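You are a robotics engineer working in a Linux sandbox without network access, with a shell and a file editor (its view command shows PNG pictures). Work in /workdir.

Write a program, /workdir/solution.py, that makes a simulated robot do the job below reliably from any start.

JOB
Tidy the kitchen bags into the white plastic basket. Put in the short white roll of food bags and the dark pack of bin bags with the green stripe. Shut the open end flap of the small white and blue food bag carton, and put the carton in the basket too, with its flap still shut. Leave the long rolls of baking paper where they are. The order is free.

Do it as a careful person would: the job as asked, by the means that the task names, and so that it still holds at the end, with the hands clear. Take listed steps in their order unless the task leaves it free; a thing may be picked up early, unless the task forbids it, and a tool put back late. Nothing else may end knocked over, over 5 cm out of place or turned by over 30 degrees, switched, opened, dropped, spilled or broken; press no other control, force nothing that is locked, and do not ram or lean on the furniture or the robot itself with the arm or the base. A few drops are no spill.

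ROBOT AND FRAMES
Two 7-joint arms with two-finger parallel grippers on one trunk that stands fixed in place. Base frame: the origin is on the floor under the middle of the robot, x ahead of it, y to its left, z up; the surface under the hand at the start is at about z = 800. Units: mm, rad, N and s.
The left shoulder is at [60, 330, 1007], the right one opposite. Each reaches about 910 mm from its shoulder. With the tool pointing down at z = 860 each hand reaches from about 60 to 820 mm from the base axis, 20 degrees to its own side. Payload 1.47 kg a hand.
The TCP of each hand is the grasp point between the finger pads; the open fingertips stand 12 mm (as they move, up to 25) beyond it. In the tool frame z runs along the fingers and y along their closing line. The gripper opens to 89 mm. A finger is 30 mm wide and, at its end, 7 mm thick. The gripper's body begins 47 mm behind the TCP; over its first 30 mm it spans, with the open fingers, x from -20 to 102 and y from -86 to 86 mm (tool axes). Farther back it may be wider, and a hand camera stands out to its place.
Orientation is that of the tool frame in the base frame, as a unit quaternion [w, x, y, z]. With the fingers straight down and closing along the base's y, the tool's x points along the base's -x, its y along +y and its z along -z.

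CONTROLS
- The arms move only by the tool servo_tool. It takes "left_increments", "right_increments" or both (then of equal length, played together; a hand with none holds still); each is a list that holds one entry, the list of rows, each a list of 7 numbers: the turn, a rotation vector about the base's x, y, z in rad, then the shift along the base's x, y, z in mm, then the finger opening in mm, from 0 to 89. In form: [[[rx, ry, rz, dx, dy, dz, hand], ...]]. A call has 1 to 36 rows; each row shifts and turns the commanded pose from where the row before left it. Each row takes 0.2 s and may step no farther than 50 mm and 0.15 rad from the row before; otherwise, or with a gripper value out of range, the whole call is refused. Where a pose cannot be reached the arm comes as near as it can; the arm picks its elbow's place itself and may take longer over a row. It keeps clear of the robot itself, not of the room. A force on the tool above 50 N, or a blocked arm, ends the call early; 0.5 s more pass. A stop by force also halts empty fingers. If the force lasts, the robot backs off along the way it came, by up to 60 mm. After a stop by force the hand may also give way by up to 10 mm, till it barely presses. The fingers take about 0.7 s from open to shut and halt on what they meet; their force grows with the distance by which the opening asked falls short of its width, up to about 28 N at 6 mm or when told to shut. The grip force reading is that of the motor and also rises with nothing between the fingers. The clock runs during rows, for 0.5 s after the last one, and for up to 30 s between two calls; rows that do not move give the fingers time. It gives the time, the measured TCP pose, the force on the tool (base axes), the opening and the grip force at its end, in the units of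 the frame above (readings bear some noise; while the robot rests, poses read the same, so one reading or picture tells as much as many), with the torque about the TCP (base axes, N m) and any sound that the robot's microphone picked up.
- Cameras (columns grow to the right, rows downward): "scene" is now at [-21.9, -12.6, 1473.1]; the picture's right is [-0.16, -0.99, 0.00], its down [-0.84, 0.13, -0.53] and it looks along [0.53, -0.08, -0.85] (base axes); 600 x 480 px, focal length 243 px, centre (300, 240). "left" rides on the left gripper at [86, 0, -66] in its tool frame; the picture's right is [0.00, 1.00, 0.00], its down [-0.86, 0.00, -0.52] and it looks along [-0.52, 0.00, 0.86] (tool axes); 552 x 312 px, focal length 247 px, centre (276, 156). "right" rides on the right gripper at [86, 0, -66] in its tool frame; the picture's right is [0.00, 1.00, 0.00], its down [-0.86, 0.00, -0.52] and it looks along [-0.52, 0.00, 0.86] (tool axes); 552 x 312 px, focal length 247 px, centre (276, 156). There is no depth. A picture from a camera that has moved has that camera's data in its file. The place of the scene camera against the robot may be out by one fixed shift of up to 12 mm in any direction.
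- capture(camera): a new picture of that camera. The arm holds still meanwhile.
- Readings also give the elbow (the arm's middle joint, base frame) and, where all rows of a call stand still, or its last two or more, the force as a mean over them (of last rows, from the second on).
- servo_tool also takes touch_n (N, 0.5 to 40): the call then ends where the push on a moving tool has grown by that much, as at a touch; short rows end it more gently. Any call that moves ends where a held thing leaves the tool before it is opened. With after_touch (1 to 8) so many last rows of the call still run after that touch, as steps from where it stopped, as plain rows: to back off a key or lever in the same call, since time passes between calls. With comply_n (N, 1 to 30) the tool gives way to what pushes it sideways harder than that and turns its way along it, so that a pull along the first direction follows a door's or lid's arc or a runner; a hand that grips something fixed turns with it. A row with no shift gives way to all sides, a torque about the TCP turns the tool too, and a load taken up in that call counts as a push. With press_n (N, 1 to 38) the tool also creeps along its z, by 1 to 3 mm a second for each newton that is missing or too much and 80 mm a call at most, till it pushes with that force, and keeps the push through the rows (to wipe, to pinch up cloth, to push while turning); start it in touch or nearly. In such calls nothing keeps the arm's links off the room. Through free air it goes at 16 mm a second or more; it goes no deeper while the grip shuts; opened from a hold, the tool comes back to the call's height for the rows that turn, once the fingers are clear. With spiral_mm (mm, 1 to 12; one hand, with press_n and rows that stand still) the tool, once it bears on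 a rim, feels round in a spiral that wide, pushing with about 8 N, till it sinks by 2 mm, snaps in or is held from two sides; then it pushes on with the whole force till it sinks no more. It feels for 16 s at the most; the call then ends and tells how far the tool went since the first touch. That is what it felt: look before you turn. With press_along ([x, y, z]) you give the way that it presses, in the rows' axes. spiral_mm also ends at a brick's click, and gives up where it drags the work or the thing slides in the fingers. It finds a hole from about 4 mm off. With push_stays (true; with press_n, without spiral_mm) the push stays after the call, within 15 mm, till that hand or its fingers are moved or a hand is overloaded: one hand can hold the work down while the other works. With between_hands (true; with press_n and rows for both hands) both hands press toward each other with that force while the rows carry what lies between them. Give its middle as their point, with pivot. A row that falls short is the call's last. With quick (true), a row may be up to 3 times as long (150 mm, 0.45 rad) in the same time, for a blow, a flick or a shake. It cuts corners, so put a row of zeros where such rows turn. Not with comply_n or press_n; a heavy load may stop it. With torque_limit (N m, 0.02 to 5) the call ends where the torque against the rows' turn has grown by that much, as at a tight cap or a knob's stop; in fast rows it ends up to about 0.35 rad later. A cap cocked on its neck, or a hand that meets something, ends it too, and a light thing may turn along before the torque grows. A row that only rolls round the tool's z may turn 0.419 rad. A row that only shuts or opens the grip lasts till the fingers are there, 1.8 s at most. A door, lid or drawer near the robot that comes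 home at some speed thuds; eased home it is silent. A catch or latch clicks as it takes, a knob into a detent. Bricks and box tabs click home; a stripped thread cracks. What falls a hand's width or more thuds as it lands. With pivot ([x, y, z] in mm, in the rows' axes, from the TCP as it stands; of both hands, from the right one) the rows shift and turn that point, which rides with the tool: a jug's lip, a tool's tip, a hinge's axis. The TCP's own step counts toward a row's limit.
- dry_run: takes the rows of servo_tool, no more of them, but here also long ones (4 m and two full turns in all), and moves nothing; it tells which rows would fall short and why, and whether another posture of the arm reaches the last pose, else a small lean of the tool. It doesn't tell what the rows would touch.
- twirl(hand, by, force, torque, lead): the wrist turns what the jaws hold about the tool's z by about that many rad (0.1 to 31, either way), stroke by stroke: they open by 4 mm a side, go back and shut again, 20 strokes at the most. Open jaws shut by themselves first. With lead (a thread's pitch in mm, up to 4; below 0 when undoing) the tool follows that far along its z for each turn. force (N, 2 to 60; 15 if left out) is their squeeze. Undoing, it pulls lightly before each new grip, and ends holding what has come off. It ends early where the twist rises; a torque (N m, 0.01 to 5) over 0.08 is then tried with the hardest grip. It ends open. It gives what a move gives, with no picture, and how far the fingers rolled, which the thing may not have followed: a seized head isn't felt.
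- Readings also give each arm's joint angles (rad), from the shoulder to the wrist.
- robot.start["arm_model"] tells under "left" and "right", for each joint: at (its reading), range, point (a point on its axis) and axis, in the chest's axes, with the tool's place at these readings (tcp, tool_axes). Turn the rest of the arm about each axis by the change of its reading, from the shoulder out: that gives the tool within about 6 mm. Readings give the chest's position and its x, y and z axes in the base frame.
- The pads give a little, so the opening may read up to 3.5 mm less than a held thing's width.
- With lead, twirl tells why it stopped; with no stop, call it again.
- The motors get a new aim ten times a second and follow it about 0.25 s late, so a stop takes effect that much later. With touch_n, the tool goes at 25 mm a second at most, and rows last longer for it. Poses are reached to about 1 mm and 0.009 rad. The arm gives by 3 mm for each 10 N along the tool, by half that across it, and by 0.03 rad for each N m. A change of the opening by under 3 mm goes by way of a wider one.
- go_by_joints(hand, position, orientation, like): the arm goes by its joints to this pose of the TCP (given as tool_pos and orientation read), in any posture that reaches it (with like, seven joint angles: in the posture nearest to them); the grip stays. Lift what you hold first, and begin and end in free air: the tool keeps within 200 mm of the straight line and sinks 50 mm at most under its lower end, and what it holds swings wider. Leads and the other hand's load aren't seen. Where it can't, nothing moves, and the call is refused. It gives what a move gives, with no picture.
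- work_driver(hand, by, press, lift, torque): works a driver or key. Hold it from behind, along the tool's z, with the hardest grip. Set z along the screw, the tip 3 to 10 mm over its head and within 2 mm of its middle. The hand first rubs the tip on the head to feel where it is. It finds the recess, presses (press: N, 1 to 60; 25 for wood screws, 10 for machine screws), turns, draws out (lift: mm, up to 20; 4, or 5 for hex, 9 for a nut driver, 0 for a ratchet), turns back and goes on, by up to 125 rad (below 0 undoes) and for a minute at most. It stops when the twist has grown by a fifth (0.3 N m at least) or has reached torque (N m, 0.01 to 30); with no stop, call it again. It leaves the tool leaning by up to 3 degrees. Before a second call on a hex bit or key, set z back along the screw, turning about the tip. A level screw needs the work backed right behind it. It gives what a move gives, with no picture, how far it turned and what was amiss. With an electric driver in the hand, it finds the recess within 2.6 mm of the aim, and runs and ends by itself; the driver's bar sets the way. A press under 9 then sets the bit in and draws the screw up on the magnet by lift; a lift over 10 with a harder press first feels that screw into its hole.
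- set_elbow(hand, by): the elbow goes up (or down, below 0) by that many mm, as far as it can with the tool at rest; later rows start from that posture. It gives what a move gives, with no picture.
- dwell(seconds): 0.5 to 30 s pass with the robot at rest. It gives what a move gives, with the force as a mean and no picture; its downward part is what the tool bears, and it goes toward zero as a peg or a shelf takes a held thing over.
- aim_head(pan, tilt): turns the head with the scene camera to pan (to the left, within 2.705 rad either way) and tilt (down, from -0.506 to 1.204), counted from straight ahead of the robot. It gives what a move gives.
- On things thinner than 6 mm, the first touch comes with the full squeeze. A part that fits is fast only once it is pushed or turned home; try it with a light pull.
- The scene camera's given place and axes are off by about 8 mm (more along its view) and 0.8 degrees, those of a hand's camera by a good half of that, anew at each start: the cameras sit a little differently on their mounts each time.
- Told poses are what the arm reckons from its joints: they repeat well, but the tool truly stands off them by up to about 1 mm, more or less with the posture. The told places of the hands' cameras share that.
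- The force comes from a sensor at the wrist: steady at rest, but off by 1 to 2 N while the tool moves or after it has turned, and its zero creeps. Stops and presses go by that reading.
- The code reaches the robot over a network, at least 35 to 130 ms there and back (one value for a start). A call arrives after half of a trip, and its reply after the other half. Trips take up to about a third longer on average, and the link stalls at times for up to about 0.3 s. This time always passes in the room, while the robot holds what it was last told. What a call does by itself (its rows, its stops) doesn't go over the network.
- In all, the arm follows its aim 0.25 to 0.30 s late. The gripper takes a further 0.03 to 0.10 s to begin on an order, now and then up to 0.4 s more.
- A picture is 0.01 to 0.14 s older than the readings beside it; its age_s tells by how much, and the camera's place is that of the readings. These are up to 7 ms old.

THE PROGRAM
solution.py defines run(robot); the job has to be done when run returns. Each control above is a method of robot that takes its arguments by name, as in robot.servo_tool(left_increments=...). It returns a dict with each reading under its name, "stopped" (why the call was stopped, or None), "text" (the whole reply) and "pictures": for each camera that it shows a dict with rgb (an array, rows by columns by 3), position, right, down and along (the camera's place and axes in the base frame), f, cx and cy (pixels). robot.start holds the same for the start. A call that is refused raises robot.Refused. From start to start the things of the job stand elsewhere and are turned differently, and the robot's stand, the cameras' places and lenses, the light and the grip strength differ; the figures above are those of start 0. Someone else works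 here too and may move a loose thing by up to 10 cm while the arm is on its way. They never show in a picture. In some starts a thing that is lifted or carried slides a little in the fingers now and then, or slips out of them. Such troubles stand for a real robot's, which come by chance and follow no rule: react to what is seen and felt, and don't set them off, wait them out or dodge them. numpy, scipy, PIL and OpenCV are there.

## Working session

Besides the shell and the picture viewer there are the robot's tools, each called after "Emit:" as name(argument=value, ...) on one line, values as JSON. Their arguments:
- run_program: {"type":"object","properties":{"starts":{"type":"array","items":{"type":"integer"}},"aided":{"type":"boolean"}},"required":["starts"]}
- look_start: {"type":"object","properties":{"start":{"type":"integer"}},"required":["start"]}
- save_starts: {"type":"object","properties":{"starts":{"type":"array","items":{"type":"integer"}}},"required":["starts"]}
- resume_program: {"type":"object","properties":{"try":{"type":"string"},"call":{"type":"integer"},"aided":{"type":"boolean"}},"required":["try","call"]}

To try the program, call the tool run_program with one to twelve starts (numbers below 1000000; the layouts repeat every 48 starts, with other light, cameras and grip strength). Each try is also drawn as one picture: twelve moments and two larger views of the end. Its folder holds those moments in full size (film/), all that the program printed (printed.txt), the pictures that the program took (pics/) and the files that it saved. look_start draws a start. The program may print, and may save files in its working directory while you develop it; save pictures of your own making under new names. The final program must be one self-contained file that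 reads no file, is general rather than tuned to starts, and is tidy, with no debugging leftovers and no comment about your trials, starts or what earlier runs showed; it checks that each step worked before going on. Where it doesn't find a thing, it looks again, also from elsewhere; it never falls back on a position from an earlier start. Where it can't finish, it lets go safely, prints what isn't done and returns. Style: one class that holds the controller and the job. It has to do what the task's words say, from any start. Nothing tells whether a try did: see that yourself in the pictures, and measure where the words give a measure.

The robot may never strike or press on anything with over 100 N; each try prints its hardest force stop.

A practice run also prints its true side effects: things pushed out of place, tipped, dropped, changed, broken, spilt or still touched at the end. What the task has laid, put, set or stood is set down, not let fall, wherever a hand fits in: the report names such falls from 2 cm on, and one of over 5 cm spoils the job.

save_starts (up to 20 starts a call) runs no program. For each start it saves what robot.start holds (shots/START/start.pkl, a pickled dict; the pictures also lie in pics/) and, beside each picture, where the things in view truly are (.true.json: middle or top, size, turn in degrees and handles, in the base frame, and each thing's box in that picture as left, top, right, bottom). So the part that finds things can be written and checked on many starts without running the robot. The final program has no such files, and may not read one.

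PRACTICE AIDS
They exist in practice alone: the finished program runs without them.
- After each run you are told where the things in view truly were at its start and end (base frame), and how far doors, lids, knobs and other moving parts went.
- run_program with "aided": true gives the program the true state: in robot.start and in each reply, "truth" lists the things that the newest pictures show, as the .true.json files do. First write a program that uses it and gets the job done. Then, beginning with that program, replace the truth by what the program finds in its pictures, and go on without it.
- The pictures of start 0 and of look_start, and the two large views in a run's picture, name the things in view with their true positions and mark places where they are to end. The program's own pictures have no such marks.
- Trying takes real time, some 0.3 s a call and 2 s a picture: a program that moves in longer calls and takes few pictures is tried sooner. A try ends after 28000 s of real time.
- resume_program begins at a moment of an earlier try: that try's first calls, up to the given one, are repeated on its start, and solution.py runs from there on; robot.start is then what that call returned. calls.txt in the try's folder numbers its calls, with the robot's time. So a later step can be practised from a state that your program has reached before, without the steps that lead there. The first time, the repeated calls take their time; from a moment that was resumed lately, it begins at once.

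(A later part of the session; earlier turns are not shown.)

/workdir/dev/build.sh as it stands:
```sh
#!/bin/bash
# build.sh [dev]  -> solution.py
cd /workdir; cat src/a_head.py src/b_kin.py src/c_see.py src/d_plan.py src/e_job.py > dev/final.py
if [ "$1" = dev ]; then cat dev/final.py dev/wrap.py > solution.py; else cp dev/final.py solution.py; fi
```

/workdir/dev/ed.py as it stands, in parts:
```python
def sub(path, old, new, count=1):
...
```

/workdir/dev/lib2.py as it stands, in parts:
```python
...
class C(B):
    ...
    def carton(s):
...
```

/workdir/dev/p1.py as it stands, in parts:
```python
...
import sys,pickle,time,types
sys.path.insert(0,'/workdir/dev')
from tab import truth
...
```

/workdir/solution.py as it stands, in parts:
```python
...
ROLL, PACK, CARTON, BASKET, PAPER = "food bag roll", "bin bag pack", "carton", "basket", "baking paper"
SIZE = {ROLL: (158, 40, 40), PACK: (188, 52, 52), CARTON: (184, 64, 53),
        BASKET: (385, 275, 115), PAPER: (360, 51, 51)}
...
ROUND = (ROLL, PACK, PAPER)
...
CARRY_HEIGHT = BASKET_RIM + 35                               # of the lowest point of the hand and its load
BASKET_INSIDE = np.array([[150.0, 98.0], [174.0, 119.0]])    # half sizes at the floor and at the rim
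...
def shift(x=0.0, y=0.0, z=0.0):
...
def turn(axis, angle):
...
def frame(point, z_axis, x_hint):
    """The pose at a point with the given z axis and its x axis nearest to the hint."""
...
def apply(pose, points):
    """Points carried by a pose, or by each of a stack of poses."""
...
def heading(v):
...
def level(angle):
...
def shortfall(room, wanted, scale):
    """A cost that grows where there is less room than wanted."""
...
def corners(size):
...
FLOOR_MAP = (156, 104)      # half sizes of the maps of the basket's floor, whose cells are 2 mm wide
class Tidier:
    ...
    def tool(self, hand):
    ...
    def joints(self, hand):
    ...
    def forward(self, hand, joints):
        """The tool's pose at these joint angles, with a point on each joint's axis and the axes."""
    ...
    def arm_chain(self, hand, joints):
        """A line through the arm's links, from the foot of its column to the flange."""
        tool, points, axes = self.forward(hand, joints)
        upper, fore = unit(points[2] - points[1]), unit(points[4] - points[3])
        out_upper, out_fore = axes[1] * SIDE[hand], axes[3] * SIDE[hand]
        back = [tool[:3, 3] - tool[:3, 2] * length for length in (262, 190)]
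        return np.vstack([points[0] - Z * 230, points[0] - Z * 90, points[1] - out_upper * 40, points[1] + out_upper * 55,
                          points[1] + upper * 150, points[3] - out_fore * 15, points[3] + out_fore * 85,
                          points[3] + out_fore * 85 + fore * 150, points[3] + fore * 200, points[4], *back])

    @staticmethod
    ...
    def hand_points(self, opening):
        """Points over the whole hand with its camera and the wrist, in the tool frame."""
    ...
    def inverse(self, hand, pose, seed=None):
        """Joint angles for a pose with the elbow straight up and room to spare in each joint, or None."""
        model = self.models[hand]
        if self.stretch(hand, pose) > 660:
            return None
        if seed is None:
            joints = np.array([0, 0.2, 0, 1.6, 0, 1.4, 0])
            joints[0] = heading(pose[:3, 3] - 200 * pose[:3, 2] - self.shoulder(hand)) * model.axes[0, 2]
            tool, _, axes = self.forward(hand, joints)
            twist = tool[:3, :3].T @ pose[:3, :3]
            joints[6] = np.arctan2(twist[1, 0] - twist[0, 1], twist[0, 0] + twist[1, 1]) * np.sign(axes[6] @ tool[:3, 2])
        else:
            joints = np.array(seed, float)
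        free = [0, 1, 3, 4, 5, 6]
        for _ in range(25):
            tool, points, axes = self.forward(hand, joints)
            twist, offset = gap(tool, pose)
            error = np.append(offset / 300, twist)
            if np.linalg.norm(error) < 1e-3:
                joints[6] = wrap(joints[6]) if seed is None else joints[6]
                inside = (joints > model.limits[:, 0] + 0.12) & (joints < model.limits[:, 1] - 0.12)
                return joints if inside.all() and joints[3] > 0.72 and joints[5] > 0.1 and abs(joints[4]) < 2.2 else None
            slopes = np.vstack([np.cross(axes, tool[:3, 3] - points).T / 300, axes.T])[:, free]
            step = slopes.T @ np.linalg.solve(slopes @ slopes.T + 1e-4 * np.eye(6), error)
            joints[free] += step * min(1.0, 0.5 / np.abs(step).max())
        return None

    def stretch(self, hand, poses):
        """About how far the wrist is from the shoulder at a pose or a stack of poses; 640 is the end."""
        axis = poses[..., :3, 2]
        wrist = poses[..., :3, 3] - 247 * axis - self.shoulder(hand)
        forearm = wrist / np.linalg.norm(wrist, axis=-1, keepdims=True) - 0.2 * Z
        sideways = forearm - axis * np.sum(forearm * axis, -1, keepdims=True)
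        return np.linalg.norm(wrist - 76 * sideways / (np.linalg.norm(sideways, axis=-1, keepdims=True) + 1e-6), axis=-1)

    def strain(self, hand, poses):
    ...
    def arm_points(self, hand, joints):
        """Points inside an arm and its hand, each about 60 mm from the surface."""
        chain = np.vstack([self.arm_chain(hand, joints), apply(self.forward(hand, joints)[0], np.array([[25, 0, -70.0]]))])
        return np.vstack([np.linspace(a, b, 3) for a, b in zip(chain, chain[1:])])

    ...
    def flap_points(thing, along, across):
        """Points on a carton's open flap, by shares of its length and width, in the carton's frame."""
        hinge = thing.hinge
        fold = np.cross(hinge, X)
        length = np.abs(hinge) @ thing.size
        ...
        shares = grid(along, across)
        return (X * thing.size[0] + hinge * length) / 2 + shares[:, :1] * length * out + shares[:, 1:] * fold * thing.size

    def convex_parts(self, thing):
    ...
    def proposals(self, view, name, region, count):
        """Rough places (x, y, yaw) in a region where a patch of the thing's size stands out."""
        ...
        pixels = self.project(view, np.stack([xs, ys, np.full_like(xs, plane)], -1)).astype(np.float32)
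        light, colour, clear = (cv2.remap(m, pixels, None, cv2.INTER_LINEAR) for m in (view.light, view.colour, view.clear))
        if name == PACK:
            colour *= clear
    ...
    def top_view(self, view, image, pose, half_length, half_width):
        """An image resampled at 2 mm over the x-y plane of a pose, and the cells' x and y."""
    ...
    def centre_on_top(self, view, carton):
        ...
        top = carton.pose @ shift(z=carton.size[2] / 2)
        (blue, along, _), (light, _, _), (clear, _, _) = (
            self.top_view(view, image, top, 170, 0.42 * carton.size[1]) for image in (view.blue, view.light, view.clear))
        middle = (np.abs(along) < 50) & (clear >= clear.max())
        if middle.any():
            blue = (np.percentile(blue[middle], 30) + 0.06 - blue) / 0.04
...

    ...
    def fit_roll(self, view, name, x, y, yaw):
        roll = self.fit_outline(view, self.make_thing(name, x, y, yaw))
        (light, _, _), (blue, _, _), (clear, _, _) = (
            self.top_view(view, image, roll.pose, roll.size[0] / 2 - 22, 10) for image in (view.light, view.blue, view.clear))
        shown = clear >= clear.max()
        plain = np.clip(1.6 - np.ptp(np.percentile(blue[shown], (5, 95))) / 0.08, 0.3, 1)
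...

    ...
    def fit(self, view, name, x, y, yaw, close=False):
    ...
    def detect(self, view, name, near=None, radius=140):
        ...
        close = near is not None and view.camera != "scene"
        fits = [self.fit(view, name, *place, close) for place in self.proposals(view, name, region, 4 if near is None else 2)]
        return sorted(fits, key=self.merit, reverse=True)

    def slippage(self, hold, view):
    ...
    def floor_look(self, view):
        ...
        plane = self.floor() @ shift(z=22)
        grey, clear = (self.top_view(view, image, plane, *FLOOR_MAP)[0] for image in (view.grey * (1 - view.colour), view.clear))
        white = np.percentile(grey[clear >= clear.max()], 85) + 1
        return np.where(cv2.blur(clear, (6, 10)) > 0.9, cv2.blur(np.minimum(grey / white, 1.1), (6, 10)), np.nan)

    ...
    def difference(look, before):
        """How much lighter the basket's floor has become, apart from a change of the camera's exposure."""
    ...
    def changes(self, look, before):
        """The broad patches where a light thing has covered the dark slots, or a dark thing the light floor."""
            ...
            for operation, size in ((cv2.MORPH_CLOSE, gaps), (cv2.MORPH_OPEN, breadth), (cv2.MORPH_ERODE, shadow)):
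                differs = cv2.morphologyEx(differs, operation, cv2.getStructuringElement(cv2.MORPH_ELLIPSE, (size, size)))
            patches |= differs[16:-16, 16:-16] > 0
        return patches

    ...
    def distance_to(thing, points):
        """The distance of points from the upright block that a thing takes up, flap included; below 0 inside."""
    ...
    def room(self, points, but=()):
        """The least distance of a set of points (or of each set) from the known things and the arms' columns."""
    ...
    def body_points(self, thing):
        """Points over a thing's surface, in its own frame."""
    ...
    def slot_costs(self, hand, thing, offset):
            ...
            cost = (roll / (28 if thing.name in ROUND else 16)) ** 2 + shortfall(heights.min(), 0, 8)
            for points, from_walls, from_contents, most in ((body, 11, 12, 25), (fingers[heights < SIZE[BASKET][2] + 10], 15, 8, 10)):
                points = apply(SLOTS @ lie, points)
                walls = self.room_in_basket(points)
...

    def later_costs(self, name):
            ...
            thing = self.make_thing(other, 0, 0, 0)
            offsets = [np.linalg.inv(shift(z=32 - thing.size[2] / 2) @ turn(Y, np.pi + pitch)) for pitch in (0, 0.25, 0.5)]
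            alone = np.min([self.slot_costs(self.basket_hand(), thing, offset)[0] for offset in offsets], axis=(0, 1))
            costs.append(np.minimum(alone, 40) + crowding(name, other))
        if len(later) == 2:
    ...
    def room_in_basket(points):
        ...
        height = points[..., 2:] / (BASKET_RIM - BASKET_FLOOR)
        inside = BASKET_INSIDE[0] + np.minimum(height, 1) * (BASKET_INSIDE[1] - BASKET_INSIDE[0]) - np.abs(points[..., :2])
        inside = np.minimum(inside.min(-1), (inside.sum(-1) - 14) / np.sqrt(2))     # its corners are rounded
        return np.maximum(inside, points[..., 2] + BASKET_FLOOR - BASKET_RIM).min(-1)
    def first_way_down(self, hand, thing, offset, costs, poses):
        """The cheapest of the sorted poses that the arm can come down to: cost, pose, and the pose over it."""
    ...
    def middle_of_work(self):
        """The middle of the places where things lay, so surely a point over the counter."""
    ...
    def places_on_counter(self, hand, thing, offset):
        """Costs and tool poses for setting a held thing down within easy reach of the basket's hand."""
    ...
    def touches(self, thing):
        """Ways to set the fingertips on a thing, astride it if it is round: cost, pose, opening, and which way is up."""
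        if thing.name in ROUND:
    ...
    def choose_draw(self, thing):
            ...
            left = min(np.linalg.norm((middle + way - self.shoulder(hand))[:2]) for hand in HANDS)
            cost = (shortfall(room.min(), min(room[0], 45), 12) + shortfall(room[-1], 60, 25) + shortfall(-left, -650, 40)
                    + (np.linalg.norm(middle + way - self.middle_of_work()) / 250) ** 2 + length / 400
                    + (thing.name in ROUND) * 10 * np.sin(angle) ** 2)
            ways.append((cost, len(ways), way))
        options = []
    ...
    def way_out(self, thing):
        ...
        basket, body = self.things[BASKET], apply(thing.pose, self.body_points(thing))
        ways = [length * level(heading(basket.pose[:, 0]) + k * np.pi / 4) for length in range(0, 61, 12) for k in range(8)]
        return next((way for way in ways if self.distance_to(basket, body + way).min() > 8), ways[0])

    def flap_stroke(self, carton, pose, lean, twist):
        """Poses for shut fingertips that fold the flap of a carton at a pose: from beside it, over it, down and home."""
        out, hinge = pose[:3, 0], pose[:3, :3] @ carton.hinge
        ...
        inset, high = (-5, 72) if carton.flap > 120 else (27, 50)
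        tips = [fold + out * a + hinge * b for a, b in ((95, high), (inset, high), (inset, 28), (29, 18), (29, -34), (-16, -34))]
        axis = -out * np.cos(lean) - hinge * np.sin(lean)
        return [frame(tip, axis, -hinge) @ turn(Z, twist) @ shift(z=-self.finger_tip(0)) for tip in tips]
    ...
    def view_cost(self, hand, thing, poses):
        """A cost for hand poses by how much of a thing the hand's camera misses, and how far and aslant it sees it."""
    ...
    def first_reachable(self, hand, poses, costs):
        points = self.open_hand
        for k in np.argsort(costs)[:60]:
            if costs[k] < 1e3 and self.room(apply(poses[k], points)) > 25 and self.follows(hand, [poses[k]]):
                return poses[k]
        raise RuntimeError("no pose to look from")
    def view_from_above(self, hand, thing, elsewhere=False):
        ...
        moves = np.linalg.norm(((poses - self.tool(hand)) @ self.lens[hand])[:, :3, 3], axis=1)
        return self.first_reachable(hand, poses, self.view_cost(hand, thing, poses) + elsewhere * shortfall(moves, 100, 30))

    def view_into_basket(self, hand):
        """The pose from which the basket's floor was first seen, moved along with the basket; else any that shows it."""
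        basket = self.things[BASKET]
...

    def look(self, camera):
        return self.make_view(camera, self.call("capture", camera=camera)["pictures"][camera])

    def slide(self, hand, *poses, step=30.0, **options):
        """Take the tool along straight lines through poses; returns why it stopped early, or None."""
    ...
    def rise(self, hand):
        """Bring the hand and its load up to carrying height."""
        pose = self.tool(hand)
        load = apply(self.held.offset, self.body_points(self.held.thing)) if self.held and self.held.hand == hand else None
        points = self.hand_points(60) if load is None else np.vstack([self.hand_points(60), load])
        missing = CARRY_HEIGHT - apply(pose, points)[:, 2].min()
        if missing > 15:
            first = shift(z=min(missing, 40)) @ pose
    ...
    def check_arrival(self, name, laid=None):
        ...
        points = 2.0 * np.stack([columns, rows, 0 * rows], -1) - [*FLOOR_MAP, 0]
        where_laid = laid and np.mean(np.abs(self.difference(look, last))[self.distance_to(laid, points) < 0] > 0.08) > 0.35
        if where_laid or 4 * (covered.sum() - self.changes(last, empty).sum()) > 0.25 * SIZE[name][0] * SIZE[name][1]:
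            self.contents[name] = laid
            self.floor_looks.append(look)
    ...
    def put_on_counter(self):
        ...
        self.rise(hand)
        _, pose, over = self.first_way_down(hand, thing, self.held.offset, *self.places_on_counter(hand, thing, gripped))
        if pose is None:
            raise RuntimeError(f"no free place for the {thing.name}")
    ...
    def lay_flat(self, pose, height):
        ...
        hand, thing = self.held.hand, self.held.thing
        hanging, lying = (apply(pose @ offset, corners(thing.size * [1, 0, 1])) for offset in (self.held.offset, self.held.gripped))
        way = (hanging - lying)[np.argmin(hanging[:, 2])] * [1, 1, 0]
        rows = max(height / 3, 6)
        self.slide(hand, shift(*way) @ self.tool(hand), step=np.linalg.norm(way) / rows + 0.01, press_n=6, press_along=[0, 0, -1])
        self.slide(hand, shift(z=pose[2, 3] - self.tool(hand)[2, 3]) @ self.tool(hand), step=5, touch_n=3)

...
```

```bash
cd /workdir; cp -r src src_bak3; cd dev; cat ed.py; cat > /tmp/e1.py <<'EOF'
import sys; sys.path.insert(0,'/workdir/dev')
from ed import *
sub(B,'''        return np.vstack([points[0] - Z * 230, points[0] - Z * 90, points[1] - out_upper * 40, points[1] + out_upper * 55,
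                          points[1] + upper * 150, points[3] - out_fore * 15, points[3] + out_fore * 85,
''','''        return np.vstack([points[0] - Z * 230, points[0] - Z * 90,
                          points[1] - out_upper * 40, points[1] + out_upper * 55, points[1] + upper * 150,
                          points[3] - out_fore * 15, points[3] + out_fore * 85,
''')
sub(B,'''            joints[6] = np.arctan2(twist[1, 0] - twist[0, 1], twist[0, 0] + twist[1, 1]) * np.sign(axes[6] @ tool[:3, 2])
''','''            roll = np.arctan2(twist[1, 0] - twist[0, 1], twist[0, 0] + twist[1, 1])
            joints[6] = roll * np.sign(axes[6] @ tool[:3, 2])
''')
sub(B,'''                return joints if inside.all() and joints[3] > 0.72 and joints[5] > 0.1 and abs(joints[4]) < 2.2 else None
''','''                easy = joints[3] > 0.72 and joints[5] > 0.1 and abs(joints[4]) < 2.2
                return joints if inside.all() and easy else None
''')
sub(B,'''        return np.linalg.norm(wrist - 76 * sideways / (np.linalg.norm(sideways, axis=-1, keepdims=True) + 1e-6), axis=-1)
''','''        sideways /= np.linalg.norm(sideways, axis=-1, keepdims=True) + 1e-6
        return np.linalg.norm(wrist - 76 * sideways, axis=-1)
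''')
sub(B,'''        chain = np.vstack([self.arm_chain(hand, joints), apply(self.forward(hand, joints)[0], np.array([[25, 0, -70.0]]))])
''','''        palm = apply(self.forward(hand, joints)[0], np.array([[25, 0, -70.0]]))
        chain = np.vstack([self.arm_chain(hand, joints), palm])
''')
sub(C,'''        return (X * thing.size[0] + hinge * length) / 2 + shares[:, :1] * length * out + shares[:, 1:] * fold * thing.size
''','''        middle = (X * thing.size[0] + hinge * length) / 2
        return middle + shares[:, :1] * length * out + shares[:, 1:] * fold * thing.size
''')
sub(C,'''        light, colour, clear = (cv2.remap(m, pixels, None, cv2.INTER_LINEAR) for m in (view.light, view.colour, view.clear))
''','''        light, colour, clear = (cv2.remap(image, pixels, None, cv2.INTER_LINEAR)
                                for image in (view.light, view.colour, view.clear))
''')
sub(C,'''        (blue, along, _), (light, _, _), (clear, _, _) = (
            self.top_view(view, image, top, 170, 0.42 * carton.size[1]) for image in (view.blue, view.light, view.clear))
''','''        (blue, along, _), (light, _, _), (clear, _, _) = (self.top_view(view, image, top, 170, 0.42 * carton.size[1])
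                                                          for image in (view.blue, view.light, view.clear))
''')
sub(C,'''        (light, _, _), (blue, _, _), (clear, _, _) = (
            self.top_view(view, image, roll.pose, roll.size[0] / 2 - 22, 10) for image in (view.light, view.blue, view.clear))
''','''        light, blue, clear = (self.top_view(view, image, roll.pose, roll.size[0] / 2 - 22, 10)[0]
                              for image in (view.light, view.blue, view.clear))
''')
sub(C,'''            (light, _, _), (clear, _, _) = (
                self.top_view(view, image, basket.pose @ shift(z=55), 180, 125) for image in (view.light, view.clear))
            white = np.mean(cv2.blur(light, (7, 7))[clear >= clear.max()] > 0.5) + 0.3 * (close or PACK in self.contents)
''','''            light, clear = (self.top_view(view, image, basket.pose @ shift(z=55), 180, 125)[0]
                            for image in (view.light, view.clear))
            white = np.mean(cv2.blur(light, (7, 7))[clear >= clear.max()] > 0.5)
            white += 0.3 * (close or PACK in self.contents)
''')
sub(C,'''        fits = [self.fit(view, name, *place, close) for place in self.proposals(view, name, region, 4 if near is None else 2)]
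        return sorted(fits, key=self.merit, reverse=True)
''','''        places = self.proposals(view, name, region, 4 if near is None else 2)
        return sorted((self.fit(view, name, *place, close) for place in places), key=self.merit, reverse=True)
''')
sub(C,'''        grey, clear = (self.top_view(view, image, plane, *FLOOR_MAP)[0] for image in (view.grey * (1 - view.colour), view.clear))
''','''        grey, clear = (self.top_view(view, image, plane, *FLOOR_MAP)[0]
                       for image in (view.grey * (1 - view.colour), view.clear))
''')
sub(C,'''                differs = cv2.morphologyEx(differs, operation, cv2.getStructuringElement(cv2.MORPH_ELLIPSE, (size, size)))
''','''                disc = cv2.getStructuringElement(cv2.MORPH_ELLIPSE, (size, size))
                differs = cv2.morphologyEx(differs, operation, disc)
''')
sub(D,'''            for points, from_walls, from_contents, most in ((body, 11, 12, 25), (fingers[heights < SIZE[BASKET][2] + 10], 15, 8, 10)):
''','''            under_rim = fingers[heights < SIZE[BASKET][2] + 10]
            for points, from_walls, from_contents, most in ((body, 11, 12, 25), (under_rim, 15, 8, 10)):
''')
sub(D,'''            offsets = [np.linalg.inv(shift(z=32 - thing.size[2] / 2) @ turn(Y, np.pi + pitch)) for pitch in (0, 0.25, 0.5)]
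''','''            offsets = [np.linalg.inv(shift(z=32 - thing.size[2] / 2) @ turn(Y, np.pi + pitch))
                       for pitch in (0, 0.25, 0.5)]
''')
sub(D,'''        inside = BASKET_INSIDE[0] + np.minimum(height, 1) * (BASKET_INSIDE[1] - BASKET_INSIDE[0]) - np.abs(points[..., :2])
''','''        at_floor, at_rim = BASKET_INSIDE
        inside = at_floor + np.minimum(height, 1) * (at_rim - at_floor) - np.abs(points[..., :2])
''')
sub(D,'''astride it if it is round: cost, pose, opening, and which way is up."""''','''astride it if it is round: cost, pose, opening, the way up."""''')
sub(D,'''            cost = (shortfall(room.min(), min(room[0], 45), 12) + shortfall(room[-1], 60, 25) + shortfall(-left, -650, 40)
                    + (np.linalg.norm(middle + way - self.middle_of_work()) / 250) ** 2 + length / 400
                    + (thing.name in ROUND) * 10 * np.sin(angle) ** 2)
''','''            cost = (shortfall(room.min(), min(room[0], 45), 12) + shortfall(room[-1], 60, 25)
                    + shortfall(-left, -650, 40) + (np.linalg.norm(middle + way - self.middle_of_work()) / 250) ** 2
                    + length / 400 + (thing.name in ROUND) * 10 * np.sin(angle) ** 2)
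''')
sub(D,'''        ways = [length * level(heading(basket.pose[:, 0]) + k * np.pi / 4) for length in range(0, 61, 12) for k in range(8)]
''','''        ways = [length * level(heading(basket.pose[:, 0]) + k * np.pi / 4)
                for length in range(0, 61, 12) for k in range(8)]
''')
sub(D,'''"""Poses for shut fingertips that fold the flap of a carton at a pose: from beside it, over it, down and home."""''','''"""Poses for shut fingertips that fold the flap of a carton at a pose: beside it, over it, down and home."""''')
sub(D,'''        tips = [fold + out * a + hinge * b for a, b in ((95, high), (inset, high), (inset, 28), (29, 18), (29, -34), (-16, -34))]
''','''        path = ((95, high), (inset, high), (inset, 28), (29, 18), (29, -34), (-16, -34))
        tips = [fold + out * a + hinge * b for a, b in path]
''')
sub(D,'''        return self.first_reachable(hand, poses, self.view_cost(hand, thing, poses) + elsewhere * shortfall(moves, 100, 30))
''','''        costs = self.view_cost(hand, thing, poses) + elsewhere * shortfall(moves, 100, 30)
        return self.first_reachable(hand, poses, costs)
''')
sub(D,'''"""The pose from which the basket's floor was first seen, moved along with the basket; else any that shows it."""''','''"""The pose from which the basket's floor was first seen, moved along with it; else any that shows it."""''')
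sub(E,'''        points = self.open_hand
        if self.held and self.held.hand == hand:
            points = np.vstack([points, apply(self.held.offset, self.body_points(self.held.thing))])
        tools =''','''        points = np.vstack([self.open_hand, self.load(hand)])
        tools =''')
sub(E,'''        pose = self.tool(hand)
        load = apply(self.held.offset, self.body_points(self.held.thing)) if self.held and self.held.hand == hand else None
        points = self.hand_points(60) if load is None else np.vstack([self.hand_points(60), load])
        missing = CARRY_HEIGHT - apply(pose, points)[:, 2].min()
''','''        pose, load = self.tool(hand), self.load(hand)
        missing = CARRY_HEIGHT - apply(pose, np.vstack([self.hand_points(60), load]))[:, 2].min()
''')
sub(E,'''    def look(self, camera):
''','''    def load(self, hand):
        """Points over what a hand holds, in its tool frame."""
        if self.held and self.held.hand == hand:
            return apply(self.held.offset, self.body_points(self.held.thing))
        return np.empty((0, 3))

    def look(self, camera):
''')
sub(E,'''        where_laid = laid and np.mean(np.abs(self.difference(look, last))[self.distance_to(laid, points) < 0] > 0.08) > 0.35
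        if where_laid or 4 * (covered.sum() - self.changes(last, empty).sum()) > 0.25 * SIZE[name][0] * SIZE[name][1]:
''','''        differs = np.abs(self.difference(look, last)) > 0.08
        where_laid = laid and differs[self.distance_to(laid, points) < 0].mean() > 0.35
        if where_laid or 4 * (covered.sum() - self.changes(last, empty).sum()) > 0.25 * SIZE[name][0] * SIZE[name][1]:
''')
sub(E,'''        _, pose, over = self.first_way_down(hand, thing, self.held.offset, *self.places_on_counter(hand, thing, gripped))
''','''        places = self.places_on_counter(hand, thing, gripped)
        _, pose, over = self.first_way_down(hand, thing, self.held.offset, *places)
''')
sub(E,'''        hanging, lying = (apply(pose @ offset, corners(thing.size * [1, 0, 1])) for offset in (self.held.offset, self.held.gripped))
''','''        hanging, lying = (apply(pose @ offset, corners(thing.size * [1, 0, 1]))
                          for offset in (self.held.offset, self.held.gripped))
''')
sub(E,'''        rows = max(height / 3, 6)
        self.slide(hand, shift(*way) @ self.tool(hand), step=np.linalg.norm(way) / rows + 0.01, press_n=6, press_along=[0, 0, -1])
''','''        step = np.linalg.norm(way) / max(height / 3, 6) + 0.01
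        self.slide(hand, shift(*way) @ self.tool(hand), step=step, press_n=6, press_along=[0, 0, -1])
''')
EOF
python3 /tmp/e1.py; cd ../src; awk 'length>120 {print FILENAME":"FNR":"length": "$0}' *.py; cd ..; dev/build.sh; python3 -m py_compile solution.py && python3 -m pyflakes solution.py 2>&1 | head; wc -l solution.py; tail -5 solution.py
```

```text
def sub(path, old, new, count=1):
    path='/workdir/'+path
    s=open(path).read()
    assert s.count(old)>=1, (path, old[:60])
    open(path,'w').write(s.replace(old,new,count))
def between(path, a, b, new):
    path='/workdir/'+path
    s=open(path).read()
    i=s.index(a); j=s.index(b,i) if b else len(s)
    open(path,'w').write(s[:i]+new+s[j:])
A,B,C,D,E,W='src/a_head.py','src/b_kin.py','src/c_see.py','src/d_plan.py','src/e_job.py','dev/wrap.py'
python3.13: No module named pyflakes
1573 solution.py
            print("Not done: the carton's flap is not shut.")


def run(robot):
    Tidier(robot).run()
```

Emit:
run_program(starts=[100,105,110,115,119,123,127,131,135,139,143,145], aided=false)

```text
start 100: the program ran to its end; ended at 183 s after 99 calls; force stops 0; side effects: none; picture: runs/045_start100/film.png
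truly, at the start (base frame, mm): food bag roll middle [504.0, 89.0, 820.0], turned -92.0 degrees; white basket top [649.0, -407.0, 804.0], turned -7.0 degrees; carton flap middle [804.0, -106.0, 857.0], turned to 99.2 degrees (shut 0.0, open 170.0); food bag carton middle [716.0, -23.0, 826.0], turned -43.0 degrees; roll of bin bags middle [318.0, 169.0, 826.0], turned 89.0 degrees; unwrapped baking paper roll middle [665.0, 264.0, 825.0], turned 0.0 degrees
truly, at the end (base frame, mm): food bag roll middle [550.0, -392.0, 825.0], turned 82.0 degrees; white basket top [649.0, -407.0, 804.0], turned -7.0 degrees; food bag carton middle [686.0, -455.0, 830.0], turned -10.0 degrees; roll of bin bags middle [701.0, -367.0, 830.0], turned 172.0 degrees
truly, parts that move: carton flap turns from 0 (shut) to 170 (open) degrees: 99.2 at the start, -0 to 99.2 on the way, 0 at the end; second drawer slides from 0 (shut) to 595 (open) mm: 0 at the start, 0 to 0 on the way, 0 at the end; third drawer slides from 0 (shut) to 595 (open) mm: 0 at the start, 0 to 0 on the way, 0 at the end; kitchen scale tare button slides from 0 (shut) to 2 (open) mm: -0 at the start, -0 to -0 on the way, -0 at the end

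start 105: the program ran to its end; ended at 200 s after 104 calls; force stops 0; side effects: none; picture: runs/045_start105/film.png
truly, at the start (base frame, mm): food bag roll middle [623.0, 41.0, 820.0], turned 124.0 degrees; white basket top [539.0, -302.0, 804.0], turned 101.0 degrees; carton flap middle [709.0, 67.0, 857.0], turned to 99.2 degrees (shut 0.0, open 170.0); food bag carton middle [830.0, 77.0, 826.0], turned -175.0 degrees; roll of bin bags middle [361.0, 174.0, 826.0], turned 79.0 degrees; white basket middle [539.0, -302.0, 857.0], turned 101.0 degrees
truly, at the end (base frame, mm): food bag roll middle [536.0, -216.0, 825.0], turned -169.0 degrees; carton flap middle [578.0, -244.0, 828.0], turned to 0.0 degrees (shut 0.0, open 170.0); food bag carton middle [599.0, -334.0, 830.0], turned 103.0 degrees; roll of bin bags middle [507.0, -343.0, 830.0], turned 101.0 degrees
truly, parts that move: carton flap turns from 0 (shut) to 170 (open) degrees: 99.2 at the start, -0 to 99.2 on the way, 0 at the end; rear dust tab turns from 0 (shut) to 150 (open) degrees: 0 at the start, 0 to 0 on the way, 0 at the end; front dust tab turns from 0 (shut) to 150 (open) degrees: 0 at the start, 0 to 0 on the way, 0 at the end; top drawer slides from 0 (shut) to 595 (open) mm: 0 at the start, 0 to 0 on the way, 0 at the end; second drawer slides from 0 (shut) to 595 (open) mm: 0 at the start, 0 to 0 on the way, 0 at the end; end cupboard door turns from 0 (shut) to 108 (open) degrees: 0 at the start, 0 to 0 on the way, 0 at the end

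start 110: the program ran to its end; ended at 158 s after 81 calls; force stops 0; side effects: none; picture: runs/045_start110/film.png
truly, at the start (base frame, mm): food bag roll middle [501.0, -28.0, 820.0], turned -48.0 degrees; white basket top [685.0, -397.0, 804.0], turned -96.0 degrees; carton flap middle [748.0, 108.0, 857.0], turned to 99.2 degrees (shut 0.0, open 170.0); food bag carton middle [704.0, -5.0, 826.0], turned 69.0 degrees; roll of bin bags middle [310.0, 34.0, 826.0], turned -128.0 degrees
truly, at the end (base frame, mm): food bag roll middle [675.0, -497.0, 824.0], turned -6.0 degrees; carton flap middle [622.0, -442.0, 828.0], turned to 0.0 degrees (shut 0.0, open 170.0); food bag carton middle [634.0, -350.0, 830.0], turned -97.0 degrees; roll of bin bags middle [729.0, -365.0, 830.0], turned 84.0 degrees
truly, parts that move: carton flap turns from 0 (shut) to 170 (open) degrees: 99.2 at the start, -0 to 99.2 on the way, 0 at the end; rear dust tab turns from 0 (shut) to 150 (open) degrees: 0 at the start, 0 to 0 on the way, 0 at the end; second drawer slides from 0 (shut) to 595 (open) mm: 0 at the start, 0 to 0 on the way, 0 at the end; kitchen scale tare button slides from 0 (shut) to 2 (open) mm: -0 at the start, -0 to -0 on the way, -0 at the end

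start 115: the program ran to its end; ended at 211 s after 113 calls; force stops 0; side effects: none; picture: runs/045_start115/film.png
truly, at the start (base frame, mm): food bag roll middle [331.0, 136.0, 820.0], turned 6.0 degrees; white basket top [496.0, -282.0, 804.0], turned -155.0 degrees; carton flap middle [579.0, 92.0, 857.0], turned to 99.2 degrees (shut 0.0, open 170.0); food bag carton middle [694.0, 129.0, 826.0], turned -162.0 degrees; roll of bin bags middle [338.0, 354.0, 826.0], turned 24.0 degrees; white basket middle [496.0, -282.0, 857.0], turned -155.0 degrees; front dust tab middle [601.0, 121.0, 827.0], turned to 0.0 degrees (shut 0.0, open 150.0); rear dust tab middle [614.0, 81.0, 827.0], turned to 0.0 degrees (shut 0.0, open 150.0)
truly, at the end (base frame, mm): food bag roll middle [404.0, -317.0, 825.0], turned 113.0 degrees; white basket top [496.0, -282.0, 804.0], turned -155.0 degrees; carton flap middle [591.0, -187.0, 828.0], turned to 0.0 degrees (shut 0.0, open 170.0); food bag carton middle [508.0, -228.0, 830.0], turned 26.0 degrees; roll of bin bags middle [555.0, -311.0, 830.0], turned 25.0 degrees
truly, parts that move: carton flap turns from 0 (shut) to 170 (open) degrees: 99.2 at the start, -0 to 99.2 on the way, 0 at the end; front dust tab turns from 0 (shut) to 150 (open) degrees: 0 at the start, 0 to 0 on the way, 0 at the end; rear dust tab turns from 0 (shut) to 150 (open) degrees: 0 at the start, 0 to 0 on the way, 0 at the end; top drawer slides from 0 (shut) to 595 (open) mm: 0 at the start, 0 to 0 on the way, 0 at the end; second drawer slides from 0 (shut) to 595 (open) mm: 0 at the start, 0 to 0 on the way, 0 at the end; kitchen scale tare button slides from 0 (shut) to 2 (open) mm: -0 at the start, -0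 to -0 on the way, -0 at the end; end cupboard door turns from 0 (shut) to 108 (open) degrees: 0 at the start, 0 to 0 on the way, 0 at the end
Setback: the bin bag pack slipped from the fingers.

start 119: the program ran to its end; ended at 260 s after 133 calls; force stops 0; side effects: none; picture: runs/045_start119/film.png
truly, at the start (base frame, mm): food bag roll middle [445.0, -23.0, 820.0], turned -82.0 degrees; white basket top [571.0, -297.0, 804.0], turned 176.0 degrees; carton flap middle [774.0, 200.0, 857.0], turned to 99.5 degrees (shut 0.0, open 170.0); food bag carton middle [816.0, 87.0, 826.0], turned 110.0 degrees; roll of bin bags middle [219.0, 288.0, 826.0], turned 83.0 degrees; white basket middle [571.0, -297.0, 857.0], turned 176.0 degrees
truly, at the end (base frame, mm): food bag roll middle [663.0, -303.0, 825.0], turned 85.0 degrees; white basket top [571.0, -297.0, 804.0], turned 176.0 degrees; food bag carton middle [519.0, -340.0, 830.0], turned -5.0 degrees; roll of bin bags middle [536.0, -250.0, 830.0], turned -5.0 degrees
truly, parts that move: carton flap turns from 0 (shut) to 170 (open) degrees: 99.5 at the start, -0 to 99.5 on the way, 0 at the end; rear dust tab turns from 0 (shut) to 150 (open) degrees: 0 at the start, 0 to 0 on the way, 0 at the end; second drawer slides from 0 (shut) to 595 (open) mm: 0 at the start, 0 to 0 on the way, 0 at the end; end cupboard door turns from 0 (shut) to 108 (open) degrees: 0 at the start, 0 to 0 on the way, 0 at the end; kitchen scale tare button slides from 0 (shut) to 2 (open) mm: -0 at the start, -0 to -0 on the way, -0 at the end; top drawer slides from 0 (shut) to 595 (open) mm: 0 at the start, 0 to 0 on the way, 0 at the end; third drawer slides from 0 (shut) to 595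 (open) mm: 0 at the start, 0 to 0 on the way, 0 at the end

start 123: the program ran to its end; ended at 198 s after 96 calls; force stops 0; side effects: none; picture: runs/045_start123/film.png
truly, at the start (base frame, mm): food bag roll middle [574.0, 83.0, 820.0], turned 94.0 degrees; white basket top [510.0, -340.0, 804.0], turned 170.0 degrees; carton flap middle [856.0, 17.0, 857.0], turned to 99.2 degrees (shut 0.0, open 170.0); food bag carton middle [736.0, 28.0, 826.0], turned -5.0 degrees; roll of bin bags middle [258.0, 266.0, 826.0], turned -54.0 degrees; white basket middle [510.0, -340.0, 857.0], turned 170.0 degrees
truly, at the end (base frame, mm): food bag roll middle [612.0, -366.0, 825.0], turned -100.0 degrees; white basket top [510.0, -340.0, 804.0], turned 170.0 degrees; carton flap middle [386.0, -275.0, 828.0], turned to 0.0 degrees (shut 0.0, open 170.0); food bag carton middle [477.0, -295.0, 830.0], turned 168.0 degrees; roll of bin bags middle [449.0, -385.0, 830.0], turned 171.0 degrees
truly, parts that move: carton flap turns from 0 (shut) to 170 (open) degrees: 99.2 at the start, -0 to 99.2 on the way, 0 at the end; second drawer slides from 0 (shut) to 595 (open) mm: 0 at the start, 0 to 0 on the way, 0 at the end; end cupboard door turns from 0 (shut) to 108 (open) degrees: 0 at the start, 0 to 0 on the way, 0 at the end

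start 127: the program ran to its end; ended at 207 s after 104 calls; force stops 0; side effects: none; picture: runs/045_start127/film.png
truly, at the start (base frame, mm): food bag roll middle [450.0, 74.0, 820.0], turned 0.0 degrees; white basket top [743.0, -233.0, 804.0], turned 0.0 degrees; carton flap middle [812.0, 304.0, 857.0], turned to 99.2 degrees (shut 0.0, open 170.0); food bag carton middle [764.0, 193.0, 826.0], turned 67.0 degrees; roll of bin bags middle [378.0, 341.0, 826.0], turned 112.0 degrees
truly, at the end (base frame, mm): food bag roll middle [634.0, -235.0, 824.0], turned 90.0 degrees; white basket top [743.0, -233.0, 804.0], turned 0.0 degrees; carton flap middle [688.0, -282.0, 828.0], turned to 0.0 degrees (shut 0.0, open 170.0); food bag carton middle [781.0, -282.0, 830.0], turned 180.0 degrees; roll of bin bags middle [780.0, -199.0, 829.0], turned -1.0 degrees
truly, parts that move: carton flap turns from 0 (shut) to 170 (open) degrees: 99.2 at the start, 0 to 99.2 on the way, 0 at the end; top drawer slides from 0 (shut) to 595 (open) mm: 0 at the start, 0 to 0 on the way, 0 at the end; second drawer slides from 0 (shut) to 595 (open) mm: 0 at the start, 0 to 0 on the way, 0 at the end; end cupboard door turns from 0 (shut) to 108 (open) degrees: 0 at the start, 0 to 0 on the way, 0 at the end; kitchen scale tare button slides from 0 (shut) to 2 (open) mm: -0 at the start, -0 to -0 on the way, -0 at the end

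start 131: the program ran to its end; ended at 191 s after 98 calls; force stops 0; side effects: none; picture: runs/045_start131/film.png
truly, at the start (base frame, mm): food bag roll middle [283.0, 84.0, 820.0], turned -17.0 degrees; white basket top [615.0, -312.0, 804.0], turned -171.0 degrees; carton flap middle [711.0, -114.0, 857.0], turned to 99.2 degrees (shut 0.0, open 170.0); food bag carton middle [709.0, 7.0, 826.0], turned -89.0 degrees; roll of bin bags middle [335.0, 240.0, 826.0], turned -10.0 degrees; white basket middle [615.0, -312.0, 857.0], turned -171.0 degrees
truly, at the end (base frame, mm): food bag roll middle [515.0, -319.0, 824.0], turned 99.0 degrees; white basket top [615.0, -312.0, 804.0], turned -171.0 degrees; carton flap middle [574.0, -361.0, 828.0], turned to 0.0 degrees (shut 0.0, open 170.0); food bag carton middle [665.0, -344.0, 830.0], turned -169.0 degrees; roll of bin bags middle [646.0, -253.0, 830.0], turned -171.0 degrees
truly, parts that move: carton flap turns from 0 (shut) to 170 (open) degrees: 99.2 at the start, -0 to 99.2 on the way, 0 at the end; front dust tab turns from 0 (shut) to 150 (open) degrees: 0 at the start, 0 to 0 on the way, 0 at the end; second drawer slides from 0 (shut) to 595 (open) mm: 0 at the start, 0 to 0 on the way, 0 at the end; top drawer slides from 0 (shut) to 595 (open) mm: 0 at the start, 0 to 0 on the way, 0 at the end; end cupboard door turns from 0 (shut) to 108 (open) degrees: 0 at the start, 0 to 0 on the way, 0 at the end; kitchen scale tare button slides from 0 (shut) to 2 (open) mm: -0 at the start, -0 to -0 on the way, -0 at the end
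Setback: the food bag roll slipped from the fingers.

start 135: the program ran to its end; ended at 154 s after 81 calls; force stops 0; side effects: none; picture: runs/045_start135/film.png
truly, at the start (base frame, mm): food bag roll middle [486.0, -85.0, 820.0], turned -12.0 degrees; white basket top [606.0, -388.0, 804.0], turned 90.0 degrees; carton flap middle [569.0, -10.0, 857.0], turned to 99.2 degrees (shut 0.0, open 170.0); food bag carton middle [688.0, -33.0, 826.0], turned 169.0 degrees; roll of bin bags middle [329.0, 322.0, 826.0], turned -5.0 degrees; rear dust tab middle [594.0, -36.0, 827.0], turned to 0.0 degrees (shut 0.0, open 150.0)
truly, at the end (base frame, mm): food bag roll middle [604.0, -287.0, 824.0], turned 0.0 degrees; carton flap middle [538.0, -523.0, 828.0], turned to 0.0 degrees (shut 0.0, open 170.0); food bag carton middle [538.0, -430.0, 830.0], turned -90.0 degrees; roll of bin bags middle [650.0, -429.0, 830.0], turned -89.0 degrees
truly, parts that move: carton flap turns from 0 (shut) to 170 (open) degrees: 99.2 at the start, -0 to 99.2 on the way, 0 at the end; rear dust tab turns from 0 (shut) to 150 (open) degrees: 0 at the start, 0 to 0 on the way, 0 at the end; front dust tab turns from 0 (shut) to 150 (open) degrees: 0 at the start, 0 to 0 on the way, 0 at the end; second drawer slides from 0 (shut) to 595 (open) mm: 0 at the start, 0 to 0 on the way, 0 at the end; kitchen scale tare button slides from 0 (shut) to 2 (open) mm: -0 at the start, -0 to -0 on the way, -0 at the end
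Setback: the carton slipped from the fingers.

start 139: the program ran to its end; ended at 213 s after 115 calls; force stops 0; side effects: none; picture: runs/045_start139/film.png
truly, at the start (base frame, mm): food bag roll middle [636.0, 79.0, 820.0], turned 79.0 degrees; white basket top [525.0, -335.0, 804.0], turned 95.0 degrees; carton flap middle [772.0, 401.0, 857.0], turned to 99.5 degrees (shut 0.0, open 170.0); food bag carton middle [811.0, 287.0, 826.0], turned 109.0 degrees; roll of bin bags middle [304.0, 404.0, 826.0], turned -22.0 degrees; white basket middle [525.0, -335.0, 857.0], turned 95.0 degrees
truly, at the end (base frame, mm): food bag roll middle [511.0, -232.0, 824.0], turned 5.0 degrees; carton flap middle [545.0, -282.0, 828.0], turned to 0.0 degrees (shut 0.0, open 170.0); food bag carton middle [554.0, -375.0, 830.0], turned 95.0 degrees; roll of bin bags middle [476.0, -378.0, 830.0], turned 96.0 degrees
truly, parts that move: carton flap turns from 0 (shut) to 170 (open) degrees: 99.5 at the start, -0 to 99.5 on the way, 0 at the end; top drawer slides from 0 (shut) to 595 (open) mm: 0 at the start, 0 to 0 on the way, 0 at the end; second drawer slides from 0 (shut) to 595 (open) mm: 0 at the start, 0 to 0 on the way, 0 at the end; end cupboard door turns from 0 (shut) to 108 (open) degrees: 0 at the start, 0 to 0 on the way, 0 at the end; kitchen scale tare button slides from 0 (shut) to 2 (open) mm: -0 at the start, -0 to -0 on the way, -0 at the end; rear dust tab turns from 0 (shut) to 150 (open) degrees: 0 at the start, 0 to 0 on the way, 0 at the end

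start 143: the program ran to its end; ended at 245 s after 136 calls; force stops 0; side effects: none; picture: runs/045_start143/film.png
truly, at the start (base frame, mm): food bag roll middle [473.0, 192.0, 820.0], turned -128.0 degrees; white basket top [754.0, -384.0, 804.0], turned -23.0 degrees; carton flap middle [676.0, 40.0, 857.0], turned to 99.2 degrees (shut 0.0, open 170.0); food bag carton middle [759.0, 128.0, 826.0], turned -133.0 degrees; roll of bin bags middle [353.0, 408.0, 826.0], turned 159.0 degrees; front dust tab middle [681.0, 76.0, 827.0], turned to 0.0 degrees (shut 0.0, open 150.0)
truly, at the end (base frame, mm): food bag roll middle [669.0, -333.0, 824.0], turned -114.0 degrees; white basket top [754.0, -384.0, 804.0], turned -23.0 degrees; carton flap middle [734.0, -310.0, 828.0], turned to 0.0 degrees (shut 0.0, open 170.0); food bag carton middle [819.0, -348.0, 830.0], turned 156.0 degrees; roll of bin bags middle [785.0, -439.0, 830.0], turned -24.0 degrees
truly, parts that move: carton flap turns from 0 (shut) to 170 (open) degrees: 99.2 at the start, -0 to 99.2 on the way, 0 at the end; front dust tab turns from 0 (shut) to 150 (open) degrees: 0 at the start, 0 to 0 on the way, 0 at the end; kitchen scale tare button slides from 0 (shut) to 2 (open) mm: -0 at the start, -0 to -0 on the way, -0 at the end; second drawer slides from 0 (shut) to 595 (open) mm: 0 at the start, 0 to 0 on the way, 0 at the end; third drawer slides from 0 (shut) to 595 (open) mm: 0 at the start, 0 to 0 on the way, 0 at the end; rear dust tab turns from 0 (shut) to 150 (open) degrees: 0 at the start, 0 to 0.3 on the way, 0.3 at the end; top drawer slides from 0 (shut) to 595 (open) mm: 0 at the start, 0 to 0 on the way, 0 at the end
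Setback: the carton slipped from the fingers.

start 145: the program ran to its end; ended at 340 s after 190 calls; force stops 0; side effects: none; picture: runs/045_start145/film.png
truly, at the start (base frame, mm): food bag roll middle [521.0, 11.0, 820.0], turned 180.0 degrees; white basket top [746.0, -354.0, 804.0], turned 2.0 degrees; carton flap middle [704.0, 273.0, 857.0], turned to 99.2 degrees (shut 0.0, open 170.0); food bag carton middle [767.0, 170.0, 826.0], turned 121.0 degrees; roll of bin bags middle [428.0, 326.0, 826.0], turned 115.0 degrees
truly, at the end (base frame, mm): food bag roll middle [642.0, -369.0, 825.0], turned -87.0 degrees; carton flap middle [879.0, -308.0, 828.0], turned to 0.0 degrees (shut 0.0, open 170.0); food bag carton middle [786.0, -313.0, 830.0], turned 3.0 degrees; roll of bin bags middle [783.0, -405.0, 829.0], turned 2.0 degrees
truly, parts that move: carton flap turns from 0 (shut) to 170 (open) degrees: 99.2 at the start, -0 to 99.2 on the way, 0 at the end; rear dust tab turns from 0 (shut) to 150 (open) degrees: 0 at the start, 0 to 0 on the way, 0 at the end; top drawer slides from 0 (shut) to 595 (open) mm: 0 at the start, 0 to 0 on the way, 0 at the end; second drawer slides from 0 (shut) to 595 (open) mm: 0 at the start, 0 to 0 on the way, 0 at the end; end cupboard door turns from 0 (shut) to 108 (open) degrees: 0 at the start, 0 to 0 on the way, 0 at the end; kitchen scale tare button slides from 0 (shut) to 2 (open) mm: -0 at the start, -0 to -0 on the way, -0 at the end
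Setback: the food bag roll slipped from the fingers.
Setback: the food bag roll slipped from the fingers.
Setback: the bin bag pack slipped from the fingers.
Setback: the carton slipped from the fingers.
```

View /workdir/runs/045_start135/film.png

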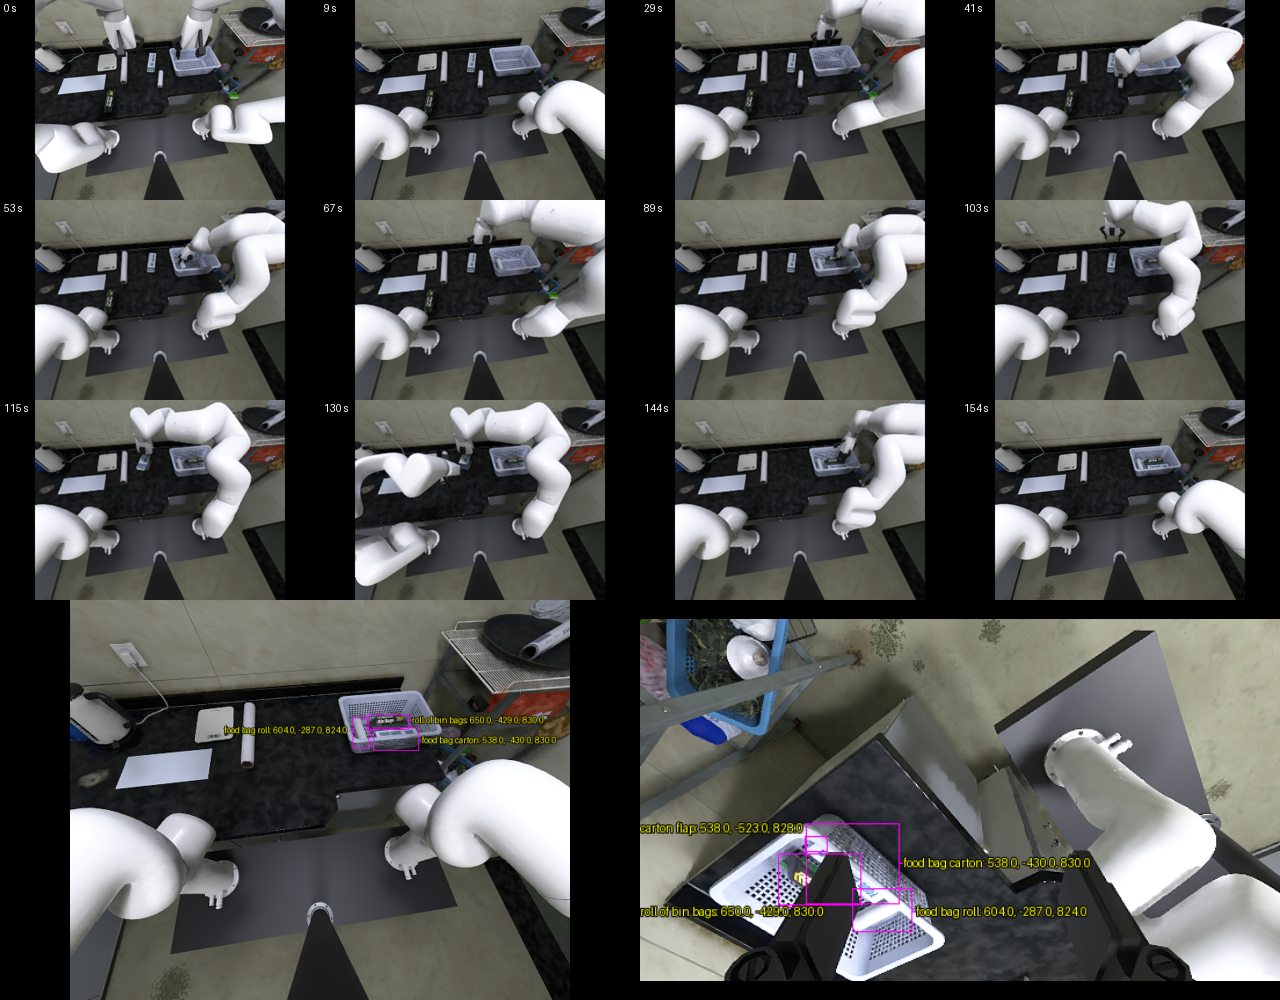

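```bash
cd /workdir/runs/045_start135; ls . pics film; tail -22 calls.txt | cut -c1-260
```

```text
.:
calls.txt
film
film.png
pics
printed.txt
solution.py

film:
00_0s.png
01_9s.png
02_29s.png
03_41s.png
04_53s.png
05_67s.png
06_89s.png
07_103s.png
08_115s.png
09_130s.png
10_144s.png
11_154s.png

pics:
000_left.json
000_left.png
000_right.json
000_right.png
000_scene.json
000_scene.png
004_scene.json
004_scene.png
005_left.json
005_left.png
006_right.json
006_right.png
010_right.json
010_right.png
014_right.json
014_right.png
016_right.json
016_right.png
020_right.json
020_right.png
024_right.json
024_right.png
038_right.json
038_right.png
042_right.json
042_right.png
044_right.json
044_right.png
048_right.json
048_right.png
063_right.json
063_right.png
066_right.json
066_right.png
068_right.json
068_right.png
072_right.json
072_right.png
076_right.json
076_right.png
099_right.json
099_right.png
60 114.0 s servo_tool
61 114.0 s capture
62 115.2 s servo_tool
63 117.9 s go_by_joints
64 120.5 s go_by_joints
65 121.7 s servo_tool
66 125.7 s servo_tool
67 127.6 s servo_tool
68 129.6 s servo_tool
69 132.2 s go_by_joints
70 134.9 s go_by_joints
71 136.4 s servo_tool
72 138.9 s go_by_joints
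73 141.3 s go_by_joints
74 144.5 s servo_tool
75 146.0 s dwell
76 147.2 s servo_tool
77 148.4 s servo_tool
78 150.6 s go_by_joints
79 150.7 s capture
80 152.4 s go_by_joints
81 154.5 s go_by_joints
```

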